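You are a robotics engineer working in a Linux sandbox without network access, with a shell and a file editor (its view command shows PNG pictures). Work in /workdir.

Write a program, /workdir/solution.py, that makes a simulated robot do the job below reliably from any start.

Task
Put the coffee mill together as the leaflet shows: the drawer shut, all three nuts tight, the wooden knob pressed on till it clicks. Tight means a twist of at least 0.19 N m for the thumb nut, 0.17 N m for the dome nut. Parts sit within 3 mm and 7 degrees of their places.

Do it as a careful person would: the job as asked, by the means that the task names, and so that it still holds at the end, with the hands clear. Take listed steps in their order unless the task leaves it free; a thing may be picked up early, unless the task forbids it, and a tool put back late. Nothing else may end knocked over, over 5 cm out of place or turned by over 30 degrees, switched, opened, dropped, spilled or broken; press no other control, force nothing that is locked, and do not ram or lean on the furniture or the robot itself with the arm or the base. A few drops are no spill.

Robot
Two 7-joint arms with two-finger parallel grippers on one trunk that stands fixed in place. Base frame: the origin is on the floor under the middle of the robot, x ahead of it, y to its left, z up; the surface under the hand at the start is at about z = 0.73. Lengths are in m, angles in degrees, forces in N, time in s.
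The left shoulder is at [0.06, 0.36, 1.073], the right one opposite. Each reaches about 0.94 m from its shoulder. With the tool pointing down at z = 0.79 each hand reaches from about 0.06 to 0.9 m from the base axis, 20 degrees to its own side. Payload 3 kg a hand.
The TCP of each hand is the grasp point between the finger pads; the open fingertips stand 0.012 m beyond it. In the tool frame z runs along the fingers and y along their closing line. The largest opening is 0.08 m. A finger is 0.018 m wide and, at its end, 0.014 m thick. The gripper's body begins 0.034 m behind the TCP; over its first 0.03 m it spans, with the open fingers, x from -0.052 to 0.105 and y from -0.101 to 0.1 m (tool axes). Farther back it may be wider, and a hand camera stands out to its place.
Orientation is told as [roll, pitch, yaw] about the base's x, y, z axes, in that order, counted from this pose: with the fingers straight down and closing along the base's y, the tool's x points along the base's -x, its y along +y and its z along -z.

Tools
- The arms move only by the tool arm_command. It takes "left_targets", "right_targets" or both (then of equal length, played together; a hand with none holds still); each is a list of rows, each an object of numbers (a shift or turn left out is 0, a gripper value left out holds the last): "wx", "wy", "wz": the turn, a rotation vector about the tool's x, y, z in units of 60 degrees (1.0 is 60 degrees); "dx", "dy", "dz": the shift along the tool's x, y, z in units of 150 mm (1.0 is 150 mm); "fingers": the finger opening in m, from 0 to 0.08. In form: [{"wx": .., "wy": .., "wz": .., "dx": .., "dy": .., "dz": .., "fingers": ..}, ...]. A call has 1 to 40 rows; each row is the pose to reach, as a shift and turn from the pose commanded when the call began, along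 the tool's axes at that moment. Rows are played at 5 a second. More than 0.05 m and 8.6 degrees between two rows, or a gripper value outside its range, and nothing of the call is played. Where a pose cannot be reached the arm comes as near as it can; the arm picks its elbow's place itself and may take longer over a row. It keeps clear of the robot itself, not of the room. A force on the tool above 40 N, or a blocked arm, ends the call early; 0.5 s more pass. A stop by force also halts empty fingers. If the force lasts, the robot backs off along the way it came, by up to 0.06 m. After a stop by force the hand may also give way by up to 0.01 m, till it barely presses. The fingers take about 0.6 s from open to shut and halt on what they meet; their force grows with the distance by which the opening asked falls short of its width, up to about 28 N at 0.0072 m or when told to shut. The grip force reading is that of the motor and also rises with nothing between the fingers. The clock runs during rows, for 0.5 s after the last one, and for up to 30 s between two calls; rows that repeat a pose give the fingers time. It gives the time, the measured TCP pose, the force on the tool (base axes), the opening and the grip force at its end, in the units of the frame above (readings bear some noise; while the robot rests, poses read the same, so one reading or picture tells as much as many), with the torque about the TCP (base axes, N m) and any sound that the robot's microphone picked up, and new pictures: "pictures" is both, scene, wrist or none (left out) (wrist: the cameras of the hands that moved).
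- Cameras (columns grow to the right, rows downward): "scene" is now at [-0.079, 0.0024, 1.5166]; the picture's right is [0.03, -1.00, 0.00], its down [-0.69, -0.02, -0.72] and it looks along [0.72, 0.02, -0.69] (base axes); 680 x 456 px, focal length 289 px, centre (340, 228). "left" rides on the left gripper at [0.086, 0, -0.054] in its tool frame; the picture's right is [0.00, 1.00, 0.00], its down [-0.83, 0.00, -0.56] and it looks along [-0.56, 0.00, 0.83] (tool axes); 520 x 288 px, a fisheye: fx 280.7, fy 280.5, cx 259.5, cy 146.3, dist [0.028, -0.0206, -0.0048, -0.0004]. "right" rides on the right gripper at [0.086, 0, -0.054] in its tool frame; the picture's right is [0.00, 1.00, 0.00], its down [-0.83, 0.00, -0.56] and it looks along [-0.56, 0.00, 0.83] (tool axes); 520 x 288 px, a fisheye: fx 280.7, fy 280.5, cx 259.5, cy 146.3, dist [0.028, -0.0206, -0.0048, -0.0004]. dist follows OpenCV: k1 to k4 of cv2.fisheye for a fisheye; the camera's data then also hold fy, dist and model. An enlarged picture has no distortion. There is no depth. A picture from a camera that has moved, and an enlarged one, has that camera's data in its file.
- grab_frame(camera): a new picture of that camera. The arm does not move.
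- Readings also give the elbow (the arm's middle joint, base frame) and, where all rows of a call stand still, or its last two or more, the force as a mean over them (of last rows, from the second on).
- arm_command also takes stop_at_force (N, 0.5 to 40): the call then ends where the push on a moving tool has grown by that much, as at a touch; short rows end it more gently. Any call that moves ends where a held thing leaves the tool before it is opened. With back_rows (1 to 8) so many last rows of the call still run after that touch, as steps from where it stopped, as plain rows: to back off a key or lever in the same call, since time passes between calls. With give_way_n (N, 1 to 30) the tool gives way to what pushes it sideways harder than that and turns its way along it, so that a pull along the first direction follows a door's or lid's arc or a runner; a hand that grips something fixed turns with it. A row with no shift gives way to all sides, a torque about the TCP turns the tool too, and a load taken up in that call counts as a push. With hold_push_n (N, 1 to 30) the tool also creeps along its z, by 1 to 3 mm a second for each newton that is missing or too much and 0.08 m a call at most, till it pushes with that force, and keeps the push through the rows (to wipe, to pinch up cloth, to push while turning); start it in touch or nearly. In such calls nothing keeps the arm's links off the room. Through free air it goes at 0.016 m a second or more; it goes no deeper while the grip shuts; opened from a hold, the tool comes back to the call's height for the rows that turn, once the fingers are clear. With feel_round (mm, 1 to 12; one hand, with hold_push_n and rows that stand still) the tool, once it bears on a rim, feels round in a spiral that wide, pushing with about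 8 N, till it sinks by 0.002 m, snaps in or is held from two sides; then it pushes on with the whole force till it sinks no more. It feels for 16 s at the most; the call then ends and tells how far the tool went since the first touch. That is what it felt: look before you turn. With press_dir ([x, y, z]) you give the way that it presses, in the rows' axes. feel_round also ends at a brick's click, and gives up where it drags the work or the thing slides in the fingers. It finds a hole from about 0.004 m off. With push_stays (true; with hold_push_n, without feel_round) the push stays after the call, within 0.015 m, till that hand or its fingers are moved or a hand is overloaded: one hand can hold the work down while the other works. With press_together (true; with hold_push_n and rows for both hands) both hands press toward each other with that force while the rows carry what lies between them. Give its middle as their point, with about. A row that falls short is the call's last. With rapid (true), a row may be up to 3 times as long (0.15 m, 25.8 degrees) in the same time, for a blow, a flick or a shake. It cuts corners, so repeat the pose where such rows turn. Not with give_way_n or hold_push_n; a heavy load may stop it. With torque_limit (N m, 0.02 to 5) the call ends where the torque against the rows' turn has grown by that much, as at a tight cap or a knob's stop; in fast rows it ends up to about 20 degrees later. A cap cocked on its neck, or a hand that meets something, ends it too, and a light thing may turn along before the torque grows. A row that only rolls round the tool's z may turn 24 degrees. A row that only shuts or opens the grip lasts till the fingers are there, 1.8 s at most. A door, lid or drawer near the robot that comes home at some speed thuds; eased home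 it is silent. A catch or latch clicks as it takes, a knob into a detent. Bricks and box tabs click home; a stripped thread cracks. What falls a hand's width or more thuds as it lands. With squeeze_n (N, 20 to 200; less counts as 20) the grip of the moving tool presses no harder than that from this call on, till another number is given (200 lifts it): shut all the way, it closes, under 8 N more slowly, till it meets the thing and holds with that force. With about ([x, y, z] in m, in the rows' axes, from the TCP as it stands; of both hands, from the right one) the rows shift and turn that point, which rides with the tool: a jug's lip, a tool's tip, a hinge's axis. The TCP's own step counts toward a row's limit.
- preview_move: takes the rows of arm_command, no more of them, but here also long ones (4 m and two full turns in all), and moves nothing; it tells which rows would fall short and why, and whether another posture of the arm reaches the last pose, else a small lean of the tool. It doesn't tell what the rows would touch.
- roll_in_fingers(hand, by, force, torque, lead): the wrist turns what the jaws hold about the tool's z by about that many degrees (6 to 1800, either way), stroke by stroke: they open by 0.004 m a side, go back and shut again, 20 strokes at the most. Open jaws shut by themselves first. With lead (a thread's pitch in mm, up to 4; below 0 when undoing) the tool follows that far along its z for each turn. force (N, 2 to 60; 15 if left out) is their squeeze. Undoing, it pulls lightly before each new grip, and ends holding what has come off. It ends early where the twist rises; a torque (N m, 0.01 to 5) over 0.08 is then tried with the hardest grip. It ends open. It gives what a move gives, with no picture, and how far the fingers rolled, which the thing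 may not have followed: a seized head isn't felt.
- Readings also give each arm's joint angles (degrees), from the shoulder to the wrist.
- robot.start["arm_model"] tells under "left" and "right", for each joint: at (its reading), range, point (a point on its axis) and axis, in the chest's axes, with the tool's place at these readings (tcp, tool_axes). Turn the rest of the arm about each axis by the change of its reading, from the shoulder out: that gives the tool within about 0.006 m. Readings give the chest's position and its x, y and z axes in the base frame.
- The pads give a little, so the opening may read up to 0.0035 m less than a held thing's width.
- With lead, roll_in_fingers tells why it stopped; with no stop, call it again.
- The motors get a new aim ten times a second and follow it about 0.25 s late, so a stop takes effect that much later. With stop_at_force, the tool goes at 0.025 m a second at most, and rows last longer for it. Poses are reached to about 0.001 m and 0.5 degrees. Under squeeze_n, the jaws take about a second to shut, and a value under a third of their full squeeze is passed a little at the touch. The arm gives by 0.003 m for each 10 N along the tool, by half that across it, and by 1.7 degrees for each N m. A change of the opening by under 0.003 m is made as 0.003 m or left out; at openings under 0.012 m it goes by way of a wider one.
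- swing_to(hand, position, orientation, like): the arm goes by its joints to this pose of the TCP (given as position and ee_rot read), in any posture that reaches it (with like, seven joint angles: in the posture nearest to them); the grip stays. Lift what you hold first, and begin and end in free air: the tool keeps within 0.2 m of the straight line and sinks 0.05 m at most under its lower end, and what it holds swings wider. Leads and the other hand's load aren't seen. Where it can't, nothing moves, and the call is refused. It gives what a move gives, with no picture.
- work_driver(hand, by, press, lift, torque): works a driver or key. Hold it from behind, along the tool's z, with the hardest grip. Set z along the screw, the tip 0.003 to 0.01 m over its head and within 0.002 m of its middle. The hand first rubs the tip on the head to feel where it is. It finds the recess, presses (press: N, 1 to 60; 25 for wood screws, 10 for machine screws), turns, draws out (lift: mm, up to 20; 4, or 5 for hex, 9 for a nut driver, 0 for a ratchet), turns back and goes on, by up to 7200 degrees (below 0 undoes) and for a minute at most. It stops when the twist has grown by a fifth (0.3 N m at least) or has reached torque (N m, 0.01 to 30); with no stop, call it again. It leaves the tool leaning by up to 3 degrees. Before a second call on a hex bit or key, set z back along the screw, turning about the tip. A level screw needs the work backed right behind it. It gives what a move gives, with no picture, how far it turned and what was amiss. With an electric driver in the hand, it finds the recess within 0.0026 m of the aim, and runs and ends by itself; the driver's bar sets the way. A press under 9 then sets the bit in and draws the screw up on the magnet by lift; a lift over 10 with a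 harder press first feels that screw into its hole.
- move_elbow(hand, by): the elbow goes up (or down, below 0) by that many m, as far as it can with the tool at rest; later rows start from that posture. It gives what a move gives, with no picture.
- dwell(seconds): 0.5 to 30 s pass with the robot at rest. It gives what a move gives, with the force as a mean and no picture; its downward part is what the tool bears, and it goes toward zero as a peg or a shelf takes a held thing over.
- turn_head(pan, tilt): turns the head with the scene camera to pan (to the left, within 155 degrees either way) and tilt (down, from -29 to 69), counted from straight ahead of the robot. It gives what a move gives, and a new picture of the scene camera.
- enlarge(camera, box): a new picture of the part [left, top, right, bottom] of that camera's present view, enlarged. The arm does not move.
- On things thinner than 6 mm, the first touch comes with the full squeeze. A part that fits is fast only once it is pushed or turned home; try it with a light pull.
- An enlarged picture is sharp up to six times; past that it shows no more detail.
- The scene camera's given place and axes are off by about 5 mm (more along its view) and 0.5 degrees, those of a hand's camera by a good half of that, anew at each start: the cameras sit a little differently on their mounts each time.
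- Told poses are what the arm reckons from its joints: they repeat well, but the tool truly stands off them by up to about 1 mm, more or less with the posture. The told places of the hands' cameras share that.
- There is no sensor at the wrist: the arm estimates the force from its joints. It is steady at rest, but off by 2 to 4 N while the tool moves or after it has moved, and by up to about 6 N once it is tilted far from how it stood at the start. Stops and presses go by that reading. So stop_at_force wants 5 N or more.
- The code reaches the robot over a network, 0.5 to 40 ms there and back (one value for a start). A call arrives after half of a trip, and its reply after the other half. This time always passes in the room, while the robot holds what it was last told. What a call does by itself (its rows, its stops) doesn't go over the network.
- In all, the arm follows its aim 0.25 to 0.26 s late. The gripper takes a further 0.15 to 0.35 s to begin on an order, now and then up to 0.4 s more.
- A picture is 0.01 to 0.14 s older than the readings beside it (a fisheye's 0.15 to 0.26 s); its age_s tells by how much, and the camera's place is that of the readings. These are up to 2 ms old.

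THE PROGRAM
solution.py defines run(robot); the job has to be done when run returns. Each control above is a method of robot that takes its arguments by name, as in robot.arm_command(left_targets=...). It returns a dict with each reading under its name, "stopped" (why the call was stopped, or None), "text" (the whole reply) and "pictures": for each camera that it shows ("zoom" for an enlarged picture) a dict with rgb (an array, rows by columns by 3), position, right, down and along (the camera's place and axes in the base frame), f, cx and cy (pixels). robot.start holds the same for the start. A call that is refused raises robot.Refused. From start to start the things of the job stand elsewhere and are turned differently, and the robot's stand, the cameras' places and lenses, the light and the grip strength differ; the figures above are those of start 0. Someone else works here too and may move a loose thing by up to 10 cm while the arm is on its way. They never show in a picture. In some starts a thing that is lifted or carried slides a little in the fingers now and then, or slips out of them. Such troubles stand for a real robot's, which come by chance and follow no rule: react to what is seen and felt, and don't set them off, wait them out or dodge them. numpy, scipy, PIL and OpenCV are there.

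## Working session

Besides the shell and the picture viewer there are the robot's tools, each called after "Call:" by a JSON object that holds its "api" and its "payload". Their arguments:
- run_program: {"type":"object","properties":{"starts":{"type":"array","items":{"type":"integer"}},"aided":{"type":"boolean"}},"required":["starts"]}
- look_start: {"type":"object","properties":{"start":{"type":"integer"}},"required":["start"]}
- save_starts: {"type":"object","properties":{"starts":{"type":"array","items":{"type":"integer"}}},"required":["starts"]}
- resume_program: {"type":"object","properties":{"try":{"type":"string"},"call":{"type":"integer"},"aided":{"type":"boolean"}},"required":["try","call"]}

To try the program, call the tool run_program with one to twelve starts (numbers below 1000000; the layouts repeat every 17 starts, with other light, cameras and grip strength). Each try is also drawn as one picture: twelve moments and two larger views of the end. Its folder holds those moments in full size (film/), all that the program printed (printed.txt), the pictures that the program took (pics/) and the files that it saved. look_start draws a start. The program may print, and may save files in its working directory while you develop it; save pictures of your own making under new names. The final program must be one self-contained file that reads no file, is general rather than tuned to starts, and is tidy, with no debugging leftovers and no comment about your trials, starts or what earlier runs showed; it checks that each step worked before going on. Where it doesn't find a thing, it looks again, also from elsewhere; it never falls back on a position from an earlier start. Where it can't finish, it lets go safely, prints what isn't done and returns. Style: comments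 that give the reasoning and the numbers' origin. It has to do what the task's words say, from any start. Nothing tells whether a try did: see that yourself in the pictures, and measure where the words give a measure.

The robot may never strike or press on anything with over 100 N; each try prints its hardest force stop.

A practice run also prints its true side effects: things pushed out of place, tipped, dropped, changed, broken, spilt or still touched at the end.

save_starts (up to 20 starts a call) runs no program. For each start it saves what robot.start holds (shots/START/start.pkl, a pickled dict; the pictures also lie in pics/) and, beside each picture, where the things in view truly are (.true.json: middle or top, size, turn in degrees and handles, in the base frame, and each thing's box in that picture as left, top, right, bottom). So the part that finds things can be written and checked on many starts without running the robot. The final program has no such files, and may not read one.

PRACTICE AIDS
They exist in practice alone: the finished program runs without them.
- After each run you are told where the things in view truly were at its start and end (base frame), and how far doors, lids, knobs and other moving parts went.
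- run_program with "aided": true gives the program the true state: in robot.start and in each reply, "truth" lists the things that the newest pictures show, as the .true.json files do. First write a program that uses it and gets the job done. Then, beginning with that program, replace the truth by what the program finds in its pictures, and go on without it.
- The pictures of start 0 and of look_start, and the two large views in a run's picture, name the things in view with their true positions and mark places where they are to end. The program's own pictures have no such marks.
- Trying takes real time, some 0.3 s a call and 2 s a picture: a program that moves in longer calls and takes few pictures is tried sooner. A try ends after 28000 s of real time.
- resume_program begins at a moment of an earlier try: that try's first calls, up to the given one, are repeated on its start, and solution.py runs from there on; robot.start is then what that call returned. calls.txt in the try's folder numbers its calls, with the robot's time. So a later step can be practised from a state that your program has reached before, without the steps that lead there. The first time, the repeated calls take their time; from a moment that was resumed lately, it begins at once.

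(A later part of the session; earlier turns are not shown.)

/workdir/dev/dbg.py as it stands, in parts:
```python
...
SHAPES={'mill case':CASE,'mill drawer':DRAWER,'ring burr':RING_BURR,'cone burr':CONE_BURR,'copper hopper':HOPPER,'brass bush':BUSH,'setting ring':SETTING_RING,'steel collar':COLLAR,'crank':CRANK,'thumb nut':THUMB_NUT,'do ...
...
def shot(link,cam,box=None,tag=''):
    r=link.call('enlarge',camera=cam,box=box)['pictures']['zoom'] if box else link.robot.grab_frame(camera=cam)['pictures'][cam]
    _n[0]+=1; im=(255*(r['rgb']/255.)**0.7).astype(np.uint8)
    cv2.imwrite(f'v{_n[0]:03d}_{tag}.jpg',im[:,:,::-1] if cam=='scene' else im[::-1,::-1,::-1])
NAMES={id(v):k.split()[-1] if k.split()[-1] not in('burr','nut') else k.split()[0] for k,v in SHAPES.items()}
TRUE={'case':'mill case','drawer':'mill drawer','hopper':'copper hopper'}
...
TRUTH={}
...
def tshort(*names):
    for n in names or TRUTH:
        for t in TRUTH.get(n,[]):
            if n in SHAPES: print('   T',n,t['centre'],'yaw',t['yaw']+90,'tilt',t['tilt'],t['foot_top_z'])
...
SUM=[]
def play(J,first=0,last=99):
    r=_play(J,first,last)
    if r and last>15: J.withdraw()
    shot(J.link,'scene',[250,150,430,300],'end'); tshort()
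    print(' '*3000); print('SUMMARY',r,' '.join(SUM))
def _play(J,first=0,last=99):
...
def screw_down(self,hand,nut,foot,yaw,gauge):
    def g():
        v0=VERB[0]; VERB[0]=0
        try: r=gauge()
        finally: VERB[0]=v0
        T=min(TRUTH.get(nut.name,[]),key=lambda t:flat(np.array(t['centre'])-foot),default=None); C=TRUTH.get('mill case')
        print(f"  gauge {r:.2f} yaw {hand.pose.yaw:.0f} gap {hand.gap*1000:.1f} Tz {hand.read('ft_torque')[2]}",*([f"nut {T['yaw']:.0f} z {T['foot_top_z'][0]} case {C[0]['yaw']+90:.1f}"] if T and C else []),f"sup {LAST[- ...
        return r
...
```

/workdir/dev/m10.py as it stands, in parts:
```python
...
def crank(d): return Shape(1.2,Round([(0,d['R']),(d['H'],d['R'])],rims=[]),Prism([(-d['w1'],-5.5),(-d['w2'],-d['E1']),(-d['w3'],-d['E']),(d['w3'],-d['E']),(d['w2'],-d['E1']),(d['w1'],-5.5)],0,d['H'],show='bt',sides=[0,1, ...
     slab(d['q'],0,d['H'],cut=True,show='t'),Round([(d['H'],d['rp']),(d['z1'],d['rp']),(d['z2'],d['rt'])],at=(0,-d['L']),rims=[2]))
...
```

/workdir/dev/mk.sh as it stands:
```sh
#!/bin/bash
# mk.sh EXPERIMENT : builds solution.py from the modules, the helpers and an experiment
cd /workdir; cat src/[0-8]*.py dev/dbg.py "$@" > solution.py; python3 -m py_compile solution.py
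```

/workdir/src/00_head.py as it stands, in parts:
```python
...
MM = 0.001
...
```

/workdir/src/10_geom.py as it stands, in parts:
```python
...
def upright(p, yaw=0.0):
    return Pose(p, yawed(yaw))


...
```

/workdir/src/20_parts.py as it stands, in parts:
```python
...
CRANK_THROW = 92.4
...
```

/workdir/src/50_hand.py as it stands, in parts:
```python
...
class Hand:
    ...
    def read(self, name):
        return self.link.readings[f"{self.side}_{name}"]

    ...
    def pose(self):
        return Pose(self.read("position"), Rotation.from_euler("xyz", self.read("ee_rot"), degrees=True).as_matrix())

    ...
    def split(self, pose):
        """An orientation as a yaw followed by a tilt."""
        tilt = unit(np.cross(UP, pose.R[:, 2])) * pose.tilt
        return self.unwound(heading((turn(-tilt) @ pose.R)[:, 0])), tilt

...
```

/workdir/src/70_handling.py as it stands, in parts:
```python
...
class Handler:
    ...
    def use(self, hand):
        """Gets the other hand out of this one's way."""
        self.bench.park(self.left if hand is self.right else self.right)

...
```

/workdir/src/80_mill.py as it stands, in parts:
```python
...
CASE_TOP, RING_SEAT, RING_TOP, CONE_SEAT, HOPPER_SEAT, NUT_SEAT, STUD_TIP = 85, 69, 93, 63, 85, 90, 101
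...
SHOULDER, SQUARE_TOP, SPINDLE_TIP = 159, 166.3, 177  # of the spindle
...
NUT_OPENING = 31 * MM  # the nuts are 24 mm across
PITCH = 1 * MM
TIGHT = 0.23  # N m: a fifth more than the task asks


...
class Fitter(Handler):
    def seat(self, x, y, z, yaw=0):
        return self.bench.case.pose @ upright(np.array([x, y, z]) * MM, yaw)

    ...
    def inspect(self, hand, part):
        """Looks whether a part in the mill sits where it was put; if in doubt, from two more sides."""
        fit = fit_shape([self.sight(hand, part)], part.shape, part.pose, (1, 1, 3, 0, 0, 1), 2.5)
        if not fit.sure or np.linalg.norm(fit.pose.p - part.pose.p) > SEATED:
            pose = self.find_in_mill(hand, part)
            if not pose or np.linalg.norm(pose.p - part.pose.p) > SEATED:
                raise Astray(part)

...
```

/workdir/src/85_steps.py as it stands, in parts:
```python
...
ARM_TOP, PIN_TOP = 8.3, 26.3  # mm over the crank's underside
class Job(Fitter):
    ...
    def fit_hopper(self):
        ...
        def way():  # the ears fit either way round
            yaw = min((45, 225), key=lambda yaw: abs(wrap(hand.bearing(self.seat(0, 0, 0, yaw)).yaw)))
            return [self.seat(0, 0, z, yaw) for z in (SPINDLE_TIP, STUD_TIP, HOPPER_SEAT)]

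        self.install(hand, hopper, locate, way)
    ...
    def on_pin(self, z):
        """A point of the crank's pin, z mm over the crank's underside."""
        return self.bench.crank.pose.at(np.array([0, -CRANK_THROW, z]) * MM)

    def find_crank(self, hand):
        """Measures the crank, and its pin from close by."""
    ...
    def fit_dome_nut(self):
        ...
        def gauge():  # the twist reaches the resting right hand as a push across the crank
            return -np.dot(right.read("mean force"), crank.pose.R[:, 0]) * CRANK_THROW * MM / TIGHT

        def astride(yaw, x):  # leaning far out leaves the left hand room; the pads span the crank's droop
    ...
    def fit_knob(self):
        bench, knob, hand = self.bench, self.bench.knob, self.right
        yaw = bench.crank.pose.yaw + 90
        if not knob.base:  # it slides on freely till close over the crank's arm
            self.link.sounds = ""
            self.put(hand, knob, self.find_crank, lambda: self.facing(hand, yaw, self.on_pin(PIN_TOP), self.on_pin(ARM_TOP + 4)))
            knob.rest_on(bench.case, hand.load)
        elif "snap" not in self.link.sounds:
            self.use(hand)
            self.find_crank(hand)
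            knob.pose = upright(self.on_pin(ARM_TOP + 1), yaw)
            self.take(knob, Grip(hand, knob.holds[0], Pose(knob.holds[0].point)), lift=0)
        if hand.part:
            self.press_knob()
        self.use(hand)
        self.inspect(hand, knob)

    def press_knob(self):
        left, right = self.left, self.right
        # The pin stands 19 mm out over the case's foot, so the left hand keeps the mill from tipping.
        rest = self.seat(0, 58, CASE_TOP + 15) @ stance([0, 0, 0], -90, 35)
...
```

```bash
cd /workdir; cut -c1-220 runs/043_start12/printed.txt | grep -v '^ *$' | head -90
```

```text
RING tip ends at call 821
   T crank [0.636, 0.011, 0.893] yaw -14.0 tilt 11 [0.869, 0.917]
   T cone burr [0.647, 0.057, 0.85] yaw -14.0 tilt 2 [0.793, 0.907]
   T mill case [0.647, 0.058, 0.78] yaw -9.0 tilt 0 [0.73, 0.831]
   T dome nut [0.806, -0.259, 0.741] yaw -23.0 tilt 0 [0.73, 0.753]
  fit[1] case (645.47,58.16,729.01 r[0.0, 0.0, -9.22]) d[0.56, 0.33, 0.11] sup[0.61, 0.73]
  fit[2] case (647.05,57.92,728.96 r[0.0, 0.0, -9.24]) d[0.14, 0.08, 0.06] sup[0.96, 0.98]
  fit[3] cone (646.72,55.57,792.96 r[0.0, 0.0, 74.71]) d[0.67, -1.34, 1.0] sup[0.91, 0.93]
  fit[4] cone (648.01,56.35,791.36 r[0.0, 0.0, 74.71]) d[0.96, -1.57, -0.61] sup[0.59, 0.95]
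  take dome nut right t1503 (807.42,-258.80,745.00 r[0.0, 0.0, 52.71])
  fit[5] dome (806.06,-258.40,730.01 r[0.0, 0.0, 0.0]) d[-0.36, 0.4, 0.01] sup[0.78, 0.82]
  fit[6] dome (806.06,-258.40,730.02 r[0.0, 0.0, 0.0]) d[-1.36, 0.4, 0.02] sup[0.77, 0.83]
  fit[7] dome (806.57,-257.45,729.01 r[0.0, 0.0, 0.0]) d[0.51, 0.95, -1.0] sup[0.94]
  taken gap 0.0236 45.6
  fit[8] case (647.17,57.92,729.19 r[0.0, 0.0, -9.3]) d[0.12, 0.01, 0.22] sup[0.95]
  load[9] dome nut seen d [1.58, 0.14, -0.91] [-0.24, -1.78, -0.02] [0.94, 0.97] across 0.52   gap 0.0236
  lowered dome nut: -0.05 above, F [-1.1, -0.1, 4.0]
  fit[10] case (647.13,58.12,728.92 r[0.0, 0.0, -9.25]) d[-0.92, -0.79, -0.04] sup[0.82, 0.87]
  fit[11] case (647.10,58.12,728.93 r[0.0, 0.0, -9.24]) d[0.05, 0.2, -0.03] sup[0.82, 0.89]
  fit[12] crank (647.10,56.61,889.03 r[10.86, -0.35, -13.76]) d[0.05, 0.67, -0.2] sup[0.81, 0.7]
  fit[13] crank (646.98,56.79,888.38 r[10.65, -0.34, -13.72]) d[-0.12, 0.18, -0.65] sup[0.74, 0.66, 0.74, 0.64]
  fit[14] dome (647.12,55.27,900.90 r[0.0, 0.0, -22.6]) d[-0.65, -0.51, -0.53] sup[0.89, 0.82]
  fit[15] dome (647.12,55.27,900.91 r[0.0, 0.0, -22.6]) d[0.35, -0.51, -0.53] sup[0.89, 0.82]
  fit[16] dome (647.50,55.10,901.16 r[0.0, 0.0, 0.0]) d[0.38, -0.17, -0.28] sup[0.81]
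  fit[17] dome (647.23,55.02,900.02 r[0.0, 0.0, 0.0]) d[0.12, -0.25, 0.09] sup[0.81]
  fit[18] dome (647.26,54.97,899.43 r[0.0, 0.0, 0.0]) d[0.14, -0.3, -0.01] sup[0.79]
  fit[19] dome (647.42,55.25,898.74 r[0.0, 0.0, 0.0]) d[0.3, -0.02, -0.19] sup[0.8]
  fit[20] dome (647.52,55.18,897.82 r[0.0, 0.0, 0.0]) d[0.4, -0.09, -0.11] sup[0.79]
  fit[21] dome (647.42,55.15,897.41 r[0.0, 0.0, 0.0]) d[0.31, -0.12, -0.03] sup[0.81]
  fit[22] dome (647.52,55.25,897.18 r[0.0, 0.0, 0.0]) d[0.4, -0.02, -0.25] sup[0.8]
  gauge 1.70 yaw -55 gap 30.8 Tz 0.13 nut -38 z 0.897 case -9.0 [-4.32, -0.23, 1.98] crank -8.0 tilt 6 1
  roll 80.0 None
  gauge 1.74 yaw -54 gap 30.8 Tz 0.05 nut -118 z 0.897 case -9.0 [-4.4, -0.1, 2.28] crank -8.0 tilt 5 1
  roll 80.0 None
  gauge 1.60 yaw -54 gap 31.2 Tz 0.06 nut 162 z 0.897 case -9.0 [-4.03, 0.0, 2.03] crank -9.0 tilt 4 1
  roll 80.0 None
  gauge 1.59 yaw -54 gap 31.2 Tz -0.06 nut 87 z 0.897 case -9.0 [-4.02, -0.06, 2.0] crank -8.0 tilt 4 2
  roll 80.0 None
  gauge 1.55 yaw -54 gap 31.2 Tz 0.05 nut 7 z 0.896 case -9.0 [-3.89, 0.11, 1.43] crank -8.0 tilt 3 2
  roll 80.0 None
  gauge 1.55 yaw -54 gap 31.5 Tz 0.13 nut -73 z 0.896 case -9.0 [-3.9, 0.1, 1.5] crank -8.0 tilt 2 2
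  roll 80.0 None
  gauge 1.86 yaw -55 gap 30.4 Tz 0.18 nut -132 z 0.896 case -9.0 [-4.51, 1.14, 1.61] crank -8.0 tilt 2 2
  roll 11.0 the force on the tool passed its limit at 40 N (the readings are from after the stop); the commanded pose is now the measured one
  gauge 1.26 yaw -54 gap 31.2 Tz 0.09 nut -98 z 0.896 case -11.0 [-3.25, -0.47, 1.51] crank -1.0 tilt 2 2
  roll 80.0 None
  gauge 1.00 yaw -54 gap 31.2 Tz 0.08 nut 173 z 0.896 case -11.0 [-2.61, -0.51, 1.67] crank -10.0 tilt 1 1
  roll 80.0 None
  gauge 0.71 yaw -54 gap 31.5 Tz 0.13 nut 135 z 0.896 case -11.0 [-1.88, -0.6, 2.91] crank -10.0 tilt 1 1
  roll 2.0 the twist at the wrist rose to the torque asked for
  gauge 1.24 yaw -54 gap 31.2 Tz 0.12 nut 133 z 0.896 case -11.0 [-3.05, 0.55, 2.44] crank -8.0 tilt 2 2
  gauge 1.25 yaw -54 gap 23.9 Tz 0.12 nut 133 z 0.896 case -11.0 [-3.06, 0.55, 2.42] crank -8.0 tilt 2 2
  gauge 1.64 yaw -58 gap 23.9 Tz 0.23 nut 130 z 0.896 case -11.0 [-4.02, 0.73, 2.27] crank -11.0 tilt 2 2
  gauge 2.05 yaw -64 gap 23.6 Tz 0.24 nut 129 z 0.896 case -11.0 [-4.94, 1.39, 2.02] crank -11.0 tilt 2 2
  gauge 2.43 yaw -72 gap 23.6 Tz 0.29 nut 122 z 0.896 case -11.0 [-5.97, 0.94, 1.86] crank -12.0 tilt 2 2
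  extra 0
  gauge 1.37 yaw -54 gap 23.9 Tz -0.02 nut 124 z 0.896 case -11.0 [-3.4, 0.35, 2.33] crank -10.0 tilt 1 1
  gauge 2.57 yaw -58 gap 23.9 Tz 0.24 nut 121 z 0.896 case -11.0 [-6.46, 0.2, 2.59] crank -12.0 tilt 1 1
  gauge 2.45 yaw -64 gap 23.9 Tz 0.22 nut 117 z 0.896 case -11.0 [-6.1, 0.5, 2.48] crank -12.0 tilt 1 1
  gauge 1.62 yaw -73 gap 23.6 Tz 0.03 nut 119 z 0.896 case -11.0 [-4.04, 0.3, 1.16] crank -10.0 tilt 2 2
  gauge 2.93 yaw -86 gap 23.6 Tz 0.38 nut 110 z 0.896 case -11.0 [-7.27, 0.7, 1.22] crank -12.0 tilt 2 2
  gauge 3.17 yaw -104 gap 23.6 Tz 0.46 nut 93 z 0.896 case -11.0 [-7.91, 0.55, 1.29] crank -12.0 tilt 2 2
  extra 1
  gauge 1.23 yaw -54 gap 23.9 Tz 0.02 nut 94 z 0.896 case -11.0 [-2.99, 0.69, 2.14] crank -10.0 tilt 2 2
  gauge 2.58 yaw -58 gap 23.9 Tz 0.25 nut 92 z 0.896 case -11.0 [-6.44, 0.43, 2.56] crank -12.0 tilt 2 2
  gauge 2.52 yaw -64 gap 23.9 Tz 0.1 nut 93 z 0.896 case -11.0 [-6.33, 0.17, 1.76] crank -11.0 tilt 2 2
  gauge 3.03 yaw -73 gap 23.6 Tz 0.28 nut 92 z 0.896 case -11.0 [-7.55, 0.54, 1.5] crank -12.0 tilt 2 2
  gauge 3.25 yaw -86 gap 23.6 Tz 0.43 nut 81 z 0.896 case -11.0 [-8.2, -0.02, 1.79] crank -12.0 tilt 2 2
  gauge 3.45 yaw -103 gap 23.6 Tz 0.46 nut 64 z 0.896 case -11.0 [-8.7, -0.07, 2.0] crank -12.0 tilt 2 2
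  gauge 1.65 yaw -54 gap 30.8 Tz -0.06 nut 66 z 0.896 case -11.0 [-4.03, 0.77, 2.09] crank -10.0 tilt 2 2
  elbow right [0.26, -0.37, 1.33] -> [0.26, -0.35, 1.33] 1.1s
  fit[23] case (648.82,55.71,729.00 r[0.0, 0.0, -10.57]) d[0.72, -0.41, 0.06] sup[0.94, 0.79]
  fit[24] case (648.80,55.73,728.99 r[0.0, 0.0, -10.56]) d[1.7, -2.39, 0.05] sup[0.95, 0.8]
  fit[25] crank (648.63,53.77,887.51 r[1.45, 0.19, -10.44]) d[-0.16, -1.93, -0.6] sup[0.63, 0.75]
  fit[26] crank (648.73,53.57,887.47 r[1.15, 1.15, -10.58]) d[0.09, -0.2, -0.04] sup[0.66, 0.69, 0.75, 0.71]
  fit[27] dome (648.86,53.38,895.77 r[0.0, 0.0, 0.0]) d[0.0, 0.0, 0.0] sup[0.0]
  fit[28] case (648.79,55.25,729.05 r[0.0, 0.0, -10.5]) d[-2.01, 0.53, 0.06] sup[0.84, 0.94]
  fit[29] case (648.79,55.26,729.05 r[0.0, 0.0, -10.5]) d[-0.02, -0.47, 0.06] sup[0.83, 0.92]
  fit[30] dome (648.33,52.84,896.39 r[0.0, 0.0, -23.86]) d[-0.08, -0.08, 0.84] sup[0.73, 0.82]
== state 13 call 973 t 1854.2 cpu 15
RING pin ends at call 997
   T crank [0.64, 0.009, 0.9] yaw -10.0 tilt 2 [0.886, 0.915]
   T cone burr [0.649, 0.054, 0.85] yaw -17.0 tilt 2 [0.793, 0.907]
   T mill case [0.649, 0.055, 0.78] yaw -11.0 tilt 0 [0.73, 0.831]
   T dome nut [0.648, 0.053, 0.908] yaw 156.0 tilt 2 [0.896, 0.92]
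  fit[31] case (648.89,55.49,729.14 r[0.0, 0.0, -10.56]) d[-0.9, -0.77, 0.08] sup[0.94, 0.9]
  fit[32] case (648.88,55.47,729.14 r[0.0, 0.0, -10.57]) d[0.09, 0.22, 0.09] sup[0.94, 0.9]
  fit[33] crank (648.49,53.31,887.38 r[1.05, 0.84, -10.4]) d[-0.39, -0.16, -0.26] sup[0.63, 0.69]
  fit[34] crank (649.09,53.24,888.01 r[1.39, -0.61, -10.37]) d[0.59, -0.07, 0.63] sup[0.6, 0.67, 0.72, 0.77]
  take wooden knob right t1879 (796.51,-191.23,760.00 r[0.0, 0.0, 27.91])
```

```bash
cd /workdir; grep -n -i "roll_in" -B2 -A1 runs/043_start12/calls.txt | tail -50 | cut -c1-260; ls runs/043_start12 | head -30; ls runs/043_start12/film; stat -c '%y %n' runs/043_start12/printed.txt runs/042_start3/printed.txt
```

```text
571-571 1109.8 s enlarge
572:572 1118.4 s roll_in_fingers
573-573 1119.7 s arm_command
--
575-575 1121.8 s enlarge
576-576 1122.4 s enlarge
577:577 1141.4 s roll_in_fingers
578-578 1142.7 s arm_command
--
580-580 1145.0 s enlarge
581-581 1145.6 s enlarge
582:582 1164.3 s roll_in_fingers
583-583 1165.7 s arm_command
--
585-585 1167.6 s enlarge
586-586 1168.1 s enlarge
587:587 1184.2 s roll_in_fingers
588-588 1185.6 s arm_command
--
898-898 1654.7 s arm_command
899-899 1656.0 s arm_command
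900:900 1663.4 s roll_in_fingers
901-901 1664.7 s arm_command
902-902 1667.0 s arm_command
903:903 1674.5 s roll_in_fingers
904-904 1675.8 s arm_command
905-905 1677.8 s arm_command
906:906 1685.3 s roll_in_fingers
907-907 1686.6 s arm_command
908-908 1688.9 s arm_command
909:909 1696.3 s roll_in_fingers
910-910 1697.6 s arm_command
911-911 1699.7 s arm_command
912:912 1707.1 s roll_in_fingers
913-913 1708.4 s arm_command
914-914 1710.7 s arm_command
915:915 1718.1 s roll_in_fingers
916-916 1719.4 s arm_command
917-917 1721.5 s arm_command
918:918 1725.4 s roll_in_fingers
919-919 1726.7 s arm_command
920-920 1728.2 s arm_command
921:921 1747.7 s roll_in_fingers
922-922 1749.0 s arm_command
923-923 1751.3 s arm_command
924:924 1769.1 s roll_in_fingers
925-925 1770.4 s arm_command
926-926 1772.7 s arm_command
927:927 1785.7 s roll_in_fingers
928-928 1787.0 s arm_command
calls.txt
film
film.png
pics
printed.txt
r0805.pkl
r0806.pkl
r0808.pkl
r0809.pkl
r0811.pkl
r0812.pkl
r0814.pkl
r0815.pkl
r0817.pkl
r0818.pkl
r0820.pkl
r0821.pkl
r0823.pkl
r0824.pkl
r0826.pkl
r0827.pkl
r0829.pkl
r0831.pkl
r0833.pkl
r0844.pkl
r0845.pkl
r0852.pkl
r0853.pkl
r0855.pkl
r0856.pkl
00_0s.png
01_83s.png
02_130s.png
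03_207s.png
04_291s.png
05_454s.png
06_625s.png
07_923s.png
08_1093s.png
09_1362s.png
10_1591s.png
11_1937s.png
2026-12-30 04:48:59.524181003 +0000 runs/043_start12/printed.txt
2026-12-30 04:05:22.732985126 +0000 runs/042_start3/printed.txt
```

View /workdir/runs/043_start12/film.png

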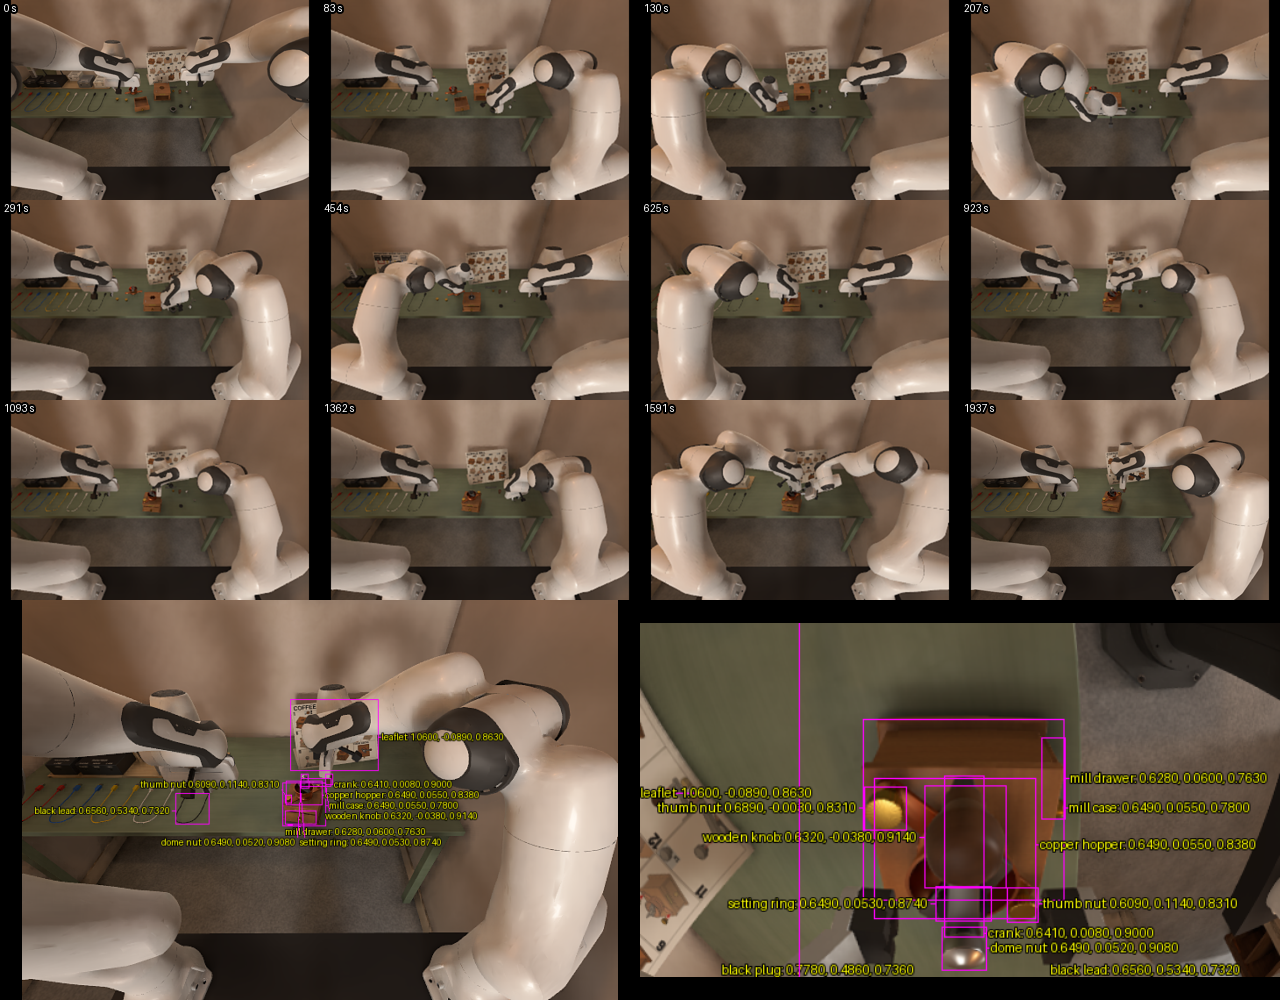

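```bash
cd /workdir; for d in runs/033_* runs/030_* runs/040_*; do echo $d $(stat -c '%y' $d/printed.txt | cut -c12-19) $(tail -1 $d/calls.txt) first: $(ls -tr --time-style=full-iso -l $d | sed -n 2p | awk '{print $7,$9}'); done; stat -c '%y %n' runs/032*/printed.txt runs/039*/printed.txt | cut -c12-; nproc; cat dev/x15.py
```

```text
runs/033_start0 00:41:15 748 1296.3 s enlarge first: 00:00:00.000000000 film.png
runs/033_start1 00:37:10 596 1076.3 s enlarge first: 00:00:00.000000000 film.png
runs/033_start12 00:48:12 836 1623.5 s enlarge first: 00:00:00.000000000 film.png
runs/033_start2 00:22:11 156 276.0 s enlarge first: 00:00:00.000000000 film.png
runs/033_start3 00:34:28 593 976.4 s enlarge first: 00:00:00.000000000 film.png
runs/033_start4 00:20:51 128 237.2 s enlarge first: 00:00:00.000000000 film.png
runs/030_start0 23:18:44 807 1440.8 s enlarge first: 00:00:00.000000000 film.png
runs/030_start1 23:06:43 508 924.3 s enlarge first: 00:00:00.000000000 film.png
runs/030_start12 22:55:41 312 410.6 s enlarge first: 00:00:00.000000000 film.png
runs/030_start15 23:08:53 652 1118.0 s enlarge first: 00:00:00.000000000 film.png
runs/040_start12 03:20:38 1299 2418.2 s enlarge first: 00:00:00.000000000 film.png
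runs/040_start3 03:05:33 1109 2013.2 s enlarge first: 00:00:00.000000000 film.png
00:12:14.295784332 +0000 runs/032_start15/printed.txt
01:52:40.598756465 +0000 runs/039_start0/printed.txt
2
def run(robot):
    KEEP[0]=0; play(Job(robot))
```

```bash
cd /workdir; python3 - <<'E'
import re
def sub(f,a,b):
    s=open(f).read(); assert s.count(a)==1,(f,a,s.count(a)); open(f,'w').write(s.replace(a,b))
sub('src/80_mill.py','TIGHT = 0.23  # N m: a fifth more than the task asks','TIGHT = 0.23  # N m: a fifth more than the task asks\nPROOF = 0.3  # N m on the crank, whose reading scatters by 0.05')
sub('src/85_steps.py','''            return -np.dot(right.read("mean force"), crank.pose.R[:, 0]) * CRANK_THROW * MM / TIGHT
''','''            push = -np.dot(right.read("mean force"), crank.pose.R[:, 0])
            return push * CRANK_THROW * MM / PROOF if left.gap < NUT_OPENING - 3 * MM else 0.0
''')
sub('src/85_steps.py','''            return [self.seat(0, 0, z, yaw) for z in (SPINDLE_TIP, STUD_TIP, HOPPER_SEAT)]
''','''            # It ends at the left of its play on the studs, as the crank's weight will tip the spindle to the right.
            return [self.seat(0, y, z, yaw) for y, z in ((0, SPINDLE_TIP), (0, STUD_TIP), (0.6, HOPPER_SEAT))]
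''')
sub('src/85_steps.py','''            self.press_knob()
        self.use(hand)
        self.inspect(hand, knob)
''','''            self.press_knob()
        self.use(hand)
        self.find_crank(hand)
        knob.pose = upright(self.on_pin(ARM_TOP))
        knob.goal = knob.place
        self.inspect(hand, knob)
''')
sub('dev/dbg.py','''f"{self.right.read('mean force')} crank {TRUTH['crank'][0]['yaw']+90} tilt {TRUTH['crank'][0]['tilt']} {TRUTH['cone burr'][0]['tilt']}")''',
'''f"{self.right.read('mean force')}"+(f" crank {TRUTH['crank'][0]['yaw']+90} tilt {TRUTH['crank'][0]['tilt']} {TRUTH['cone burr'][0]['tilt']}" if TRUTH else ''))''')
sub('dev/dbg.py',"NAMES={id(v):k.split()[-1] if k.split()[-1] not in('burr','nut') else k.split()[0] for k,v in SHAPES.items()}","NAMES={id(v):k.split()[-1] if k.split()[-1] not in('burr','nut','ring') else k.split()[0] for k,v in SHAPES.items()}")
sub('dev/dbg.py',"shot(J.link,'scene',[250,150,430,300],'end'); tshort()\n    print(' '*3000); print('SUMMARY',r,' '.join(SUM))","shot(J.link,'scene',[250,150,430,300],'end'); tshort()\n    print(' '*3000); print('SUMMARY',r,' '.join(SUM))")
E
dev/mk.sh dev/x15.py
```

```text
(no output)
```

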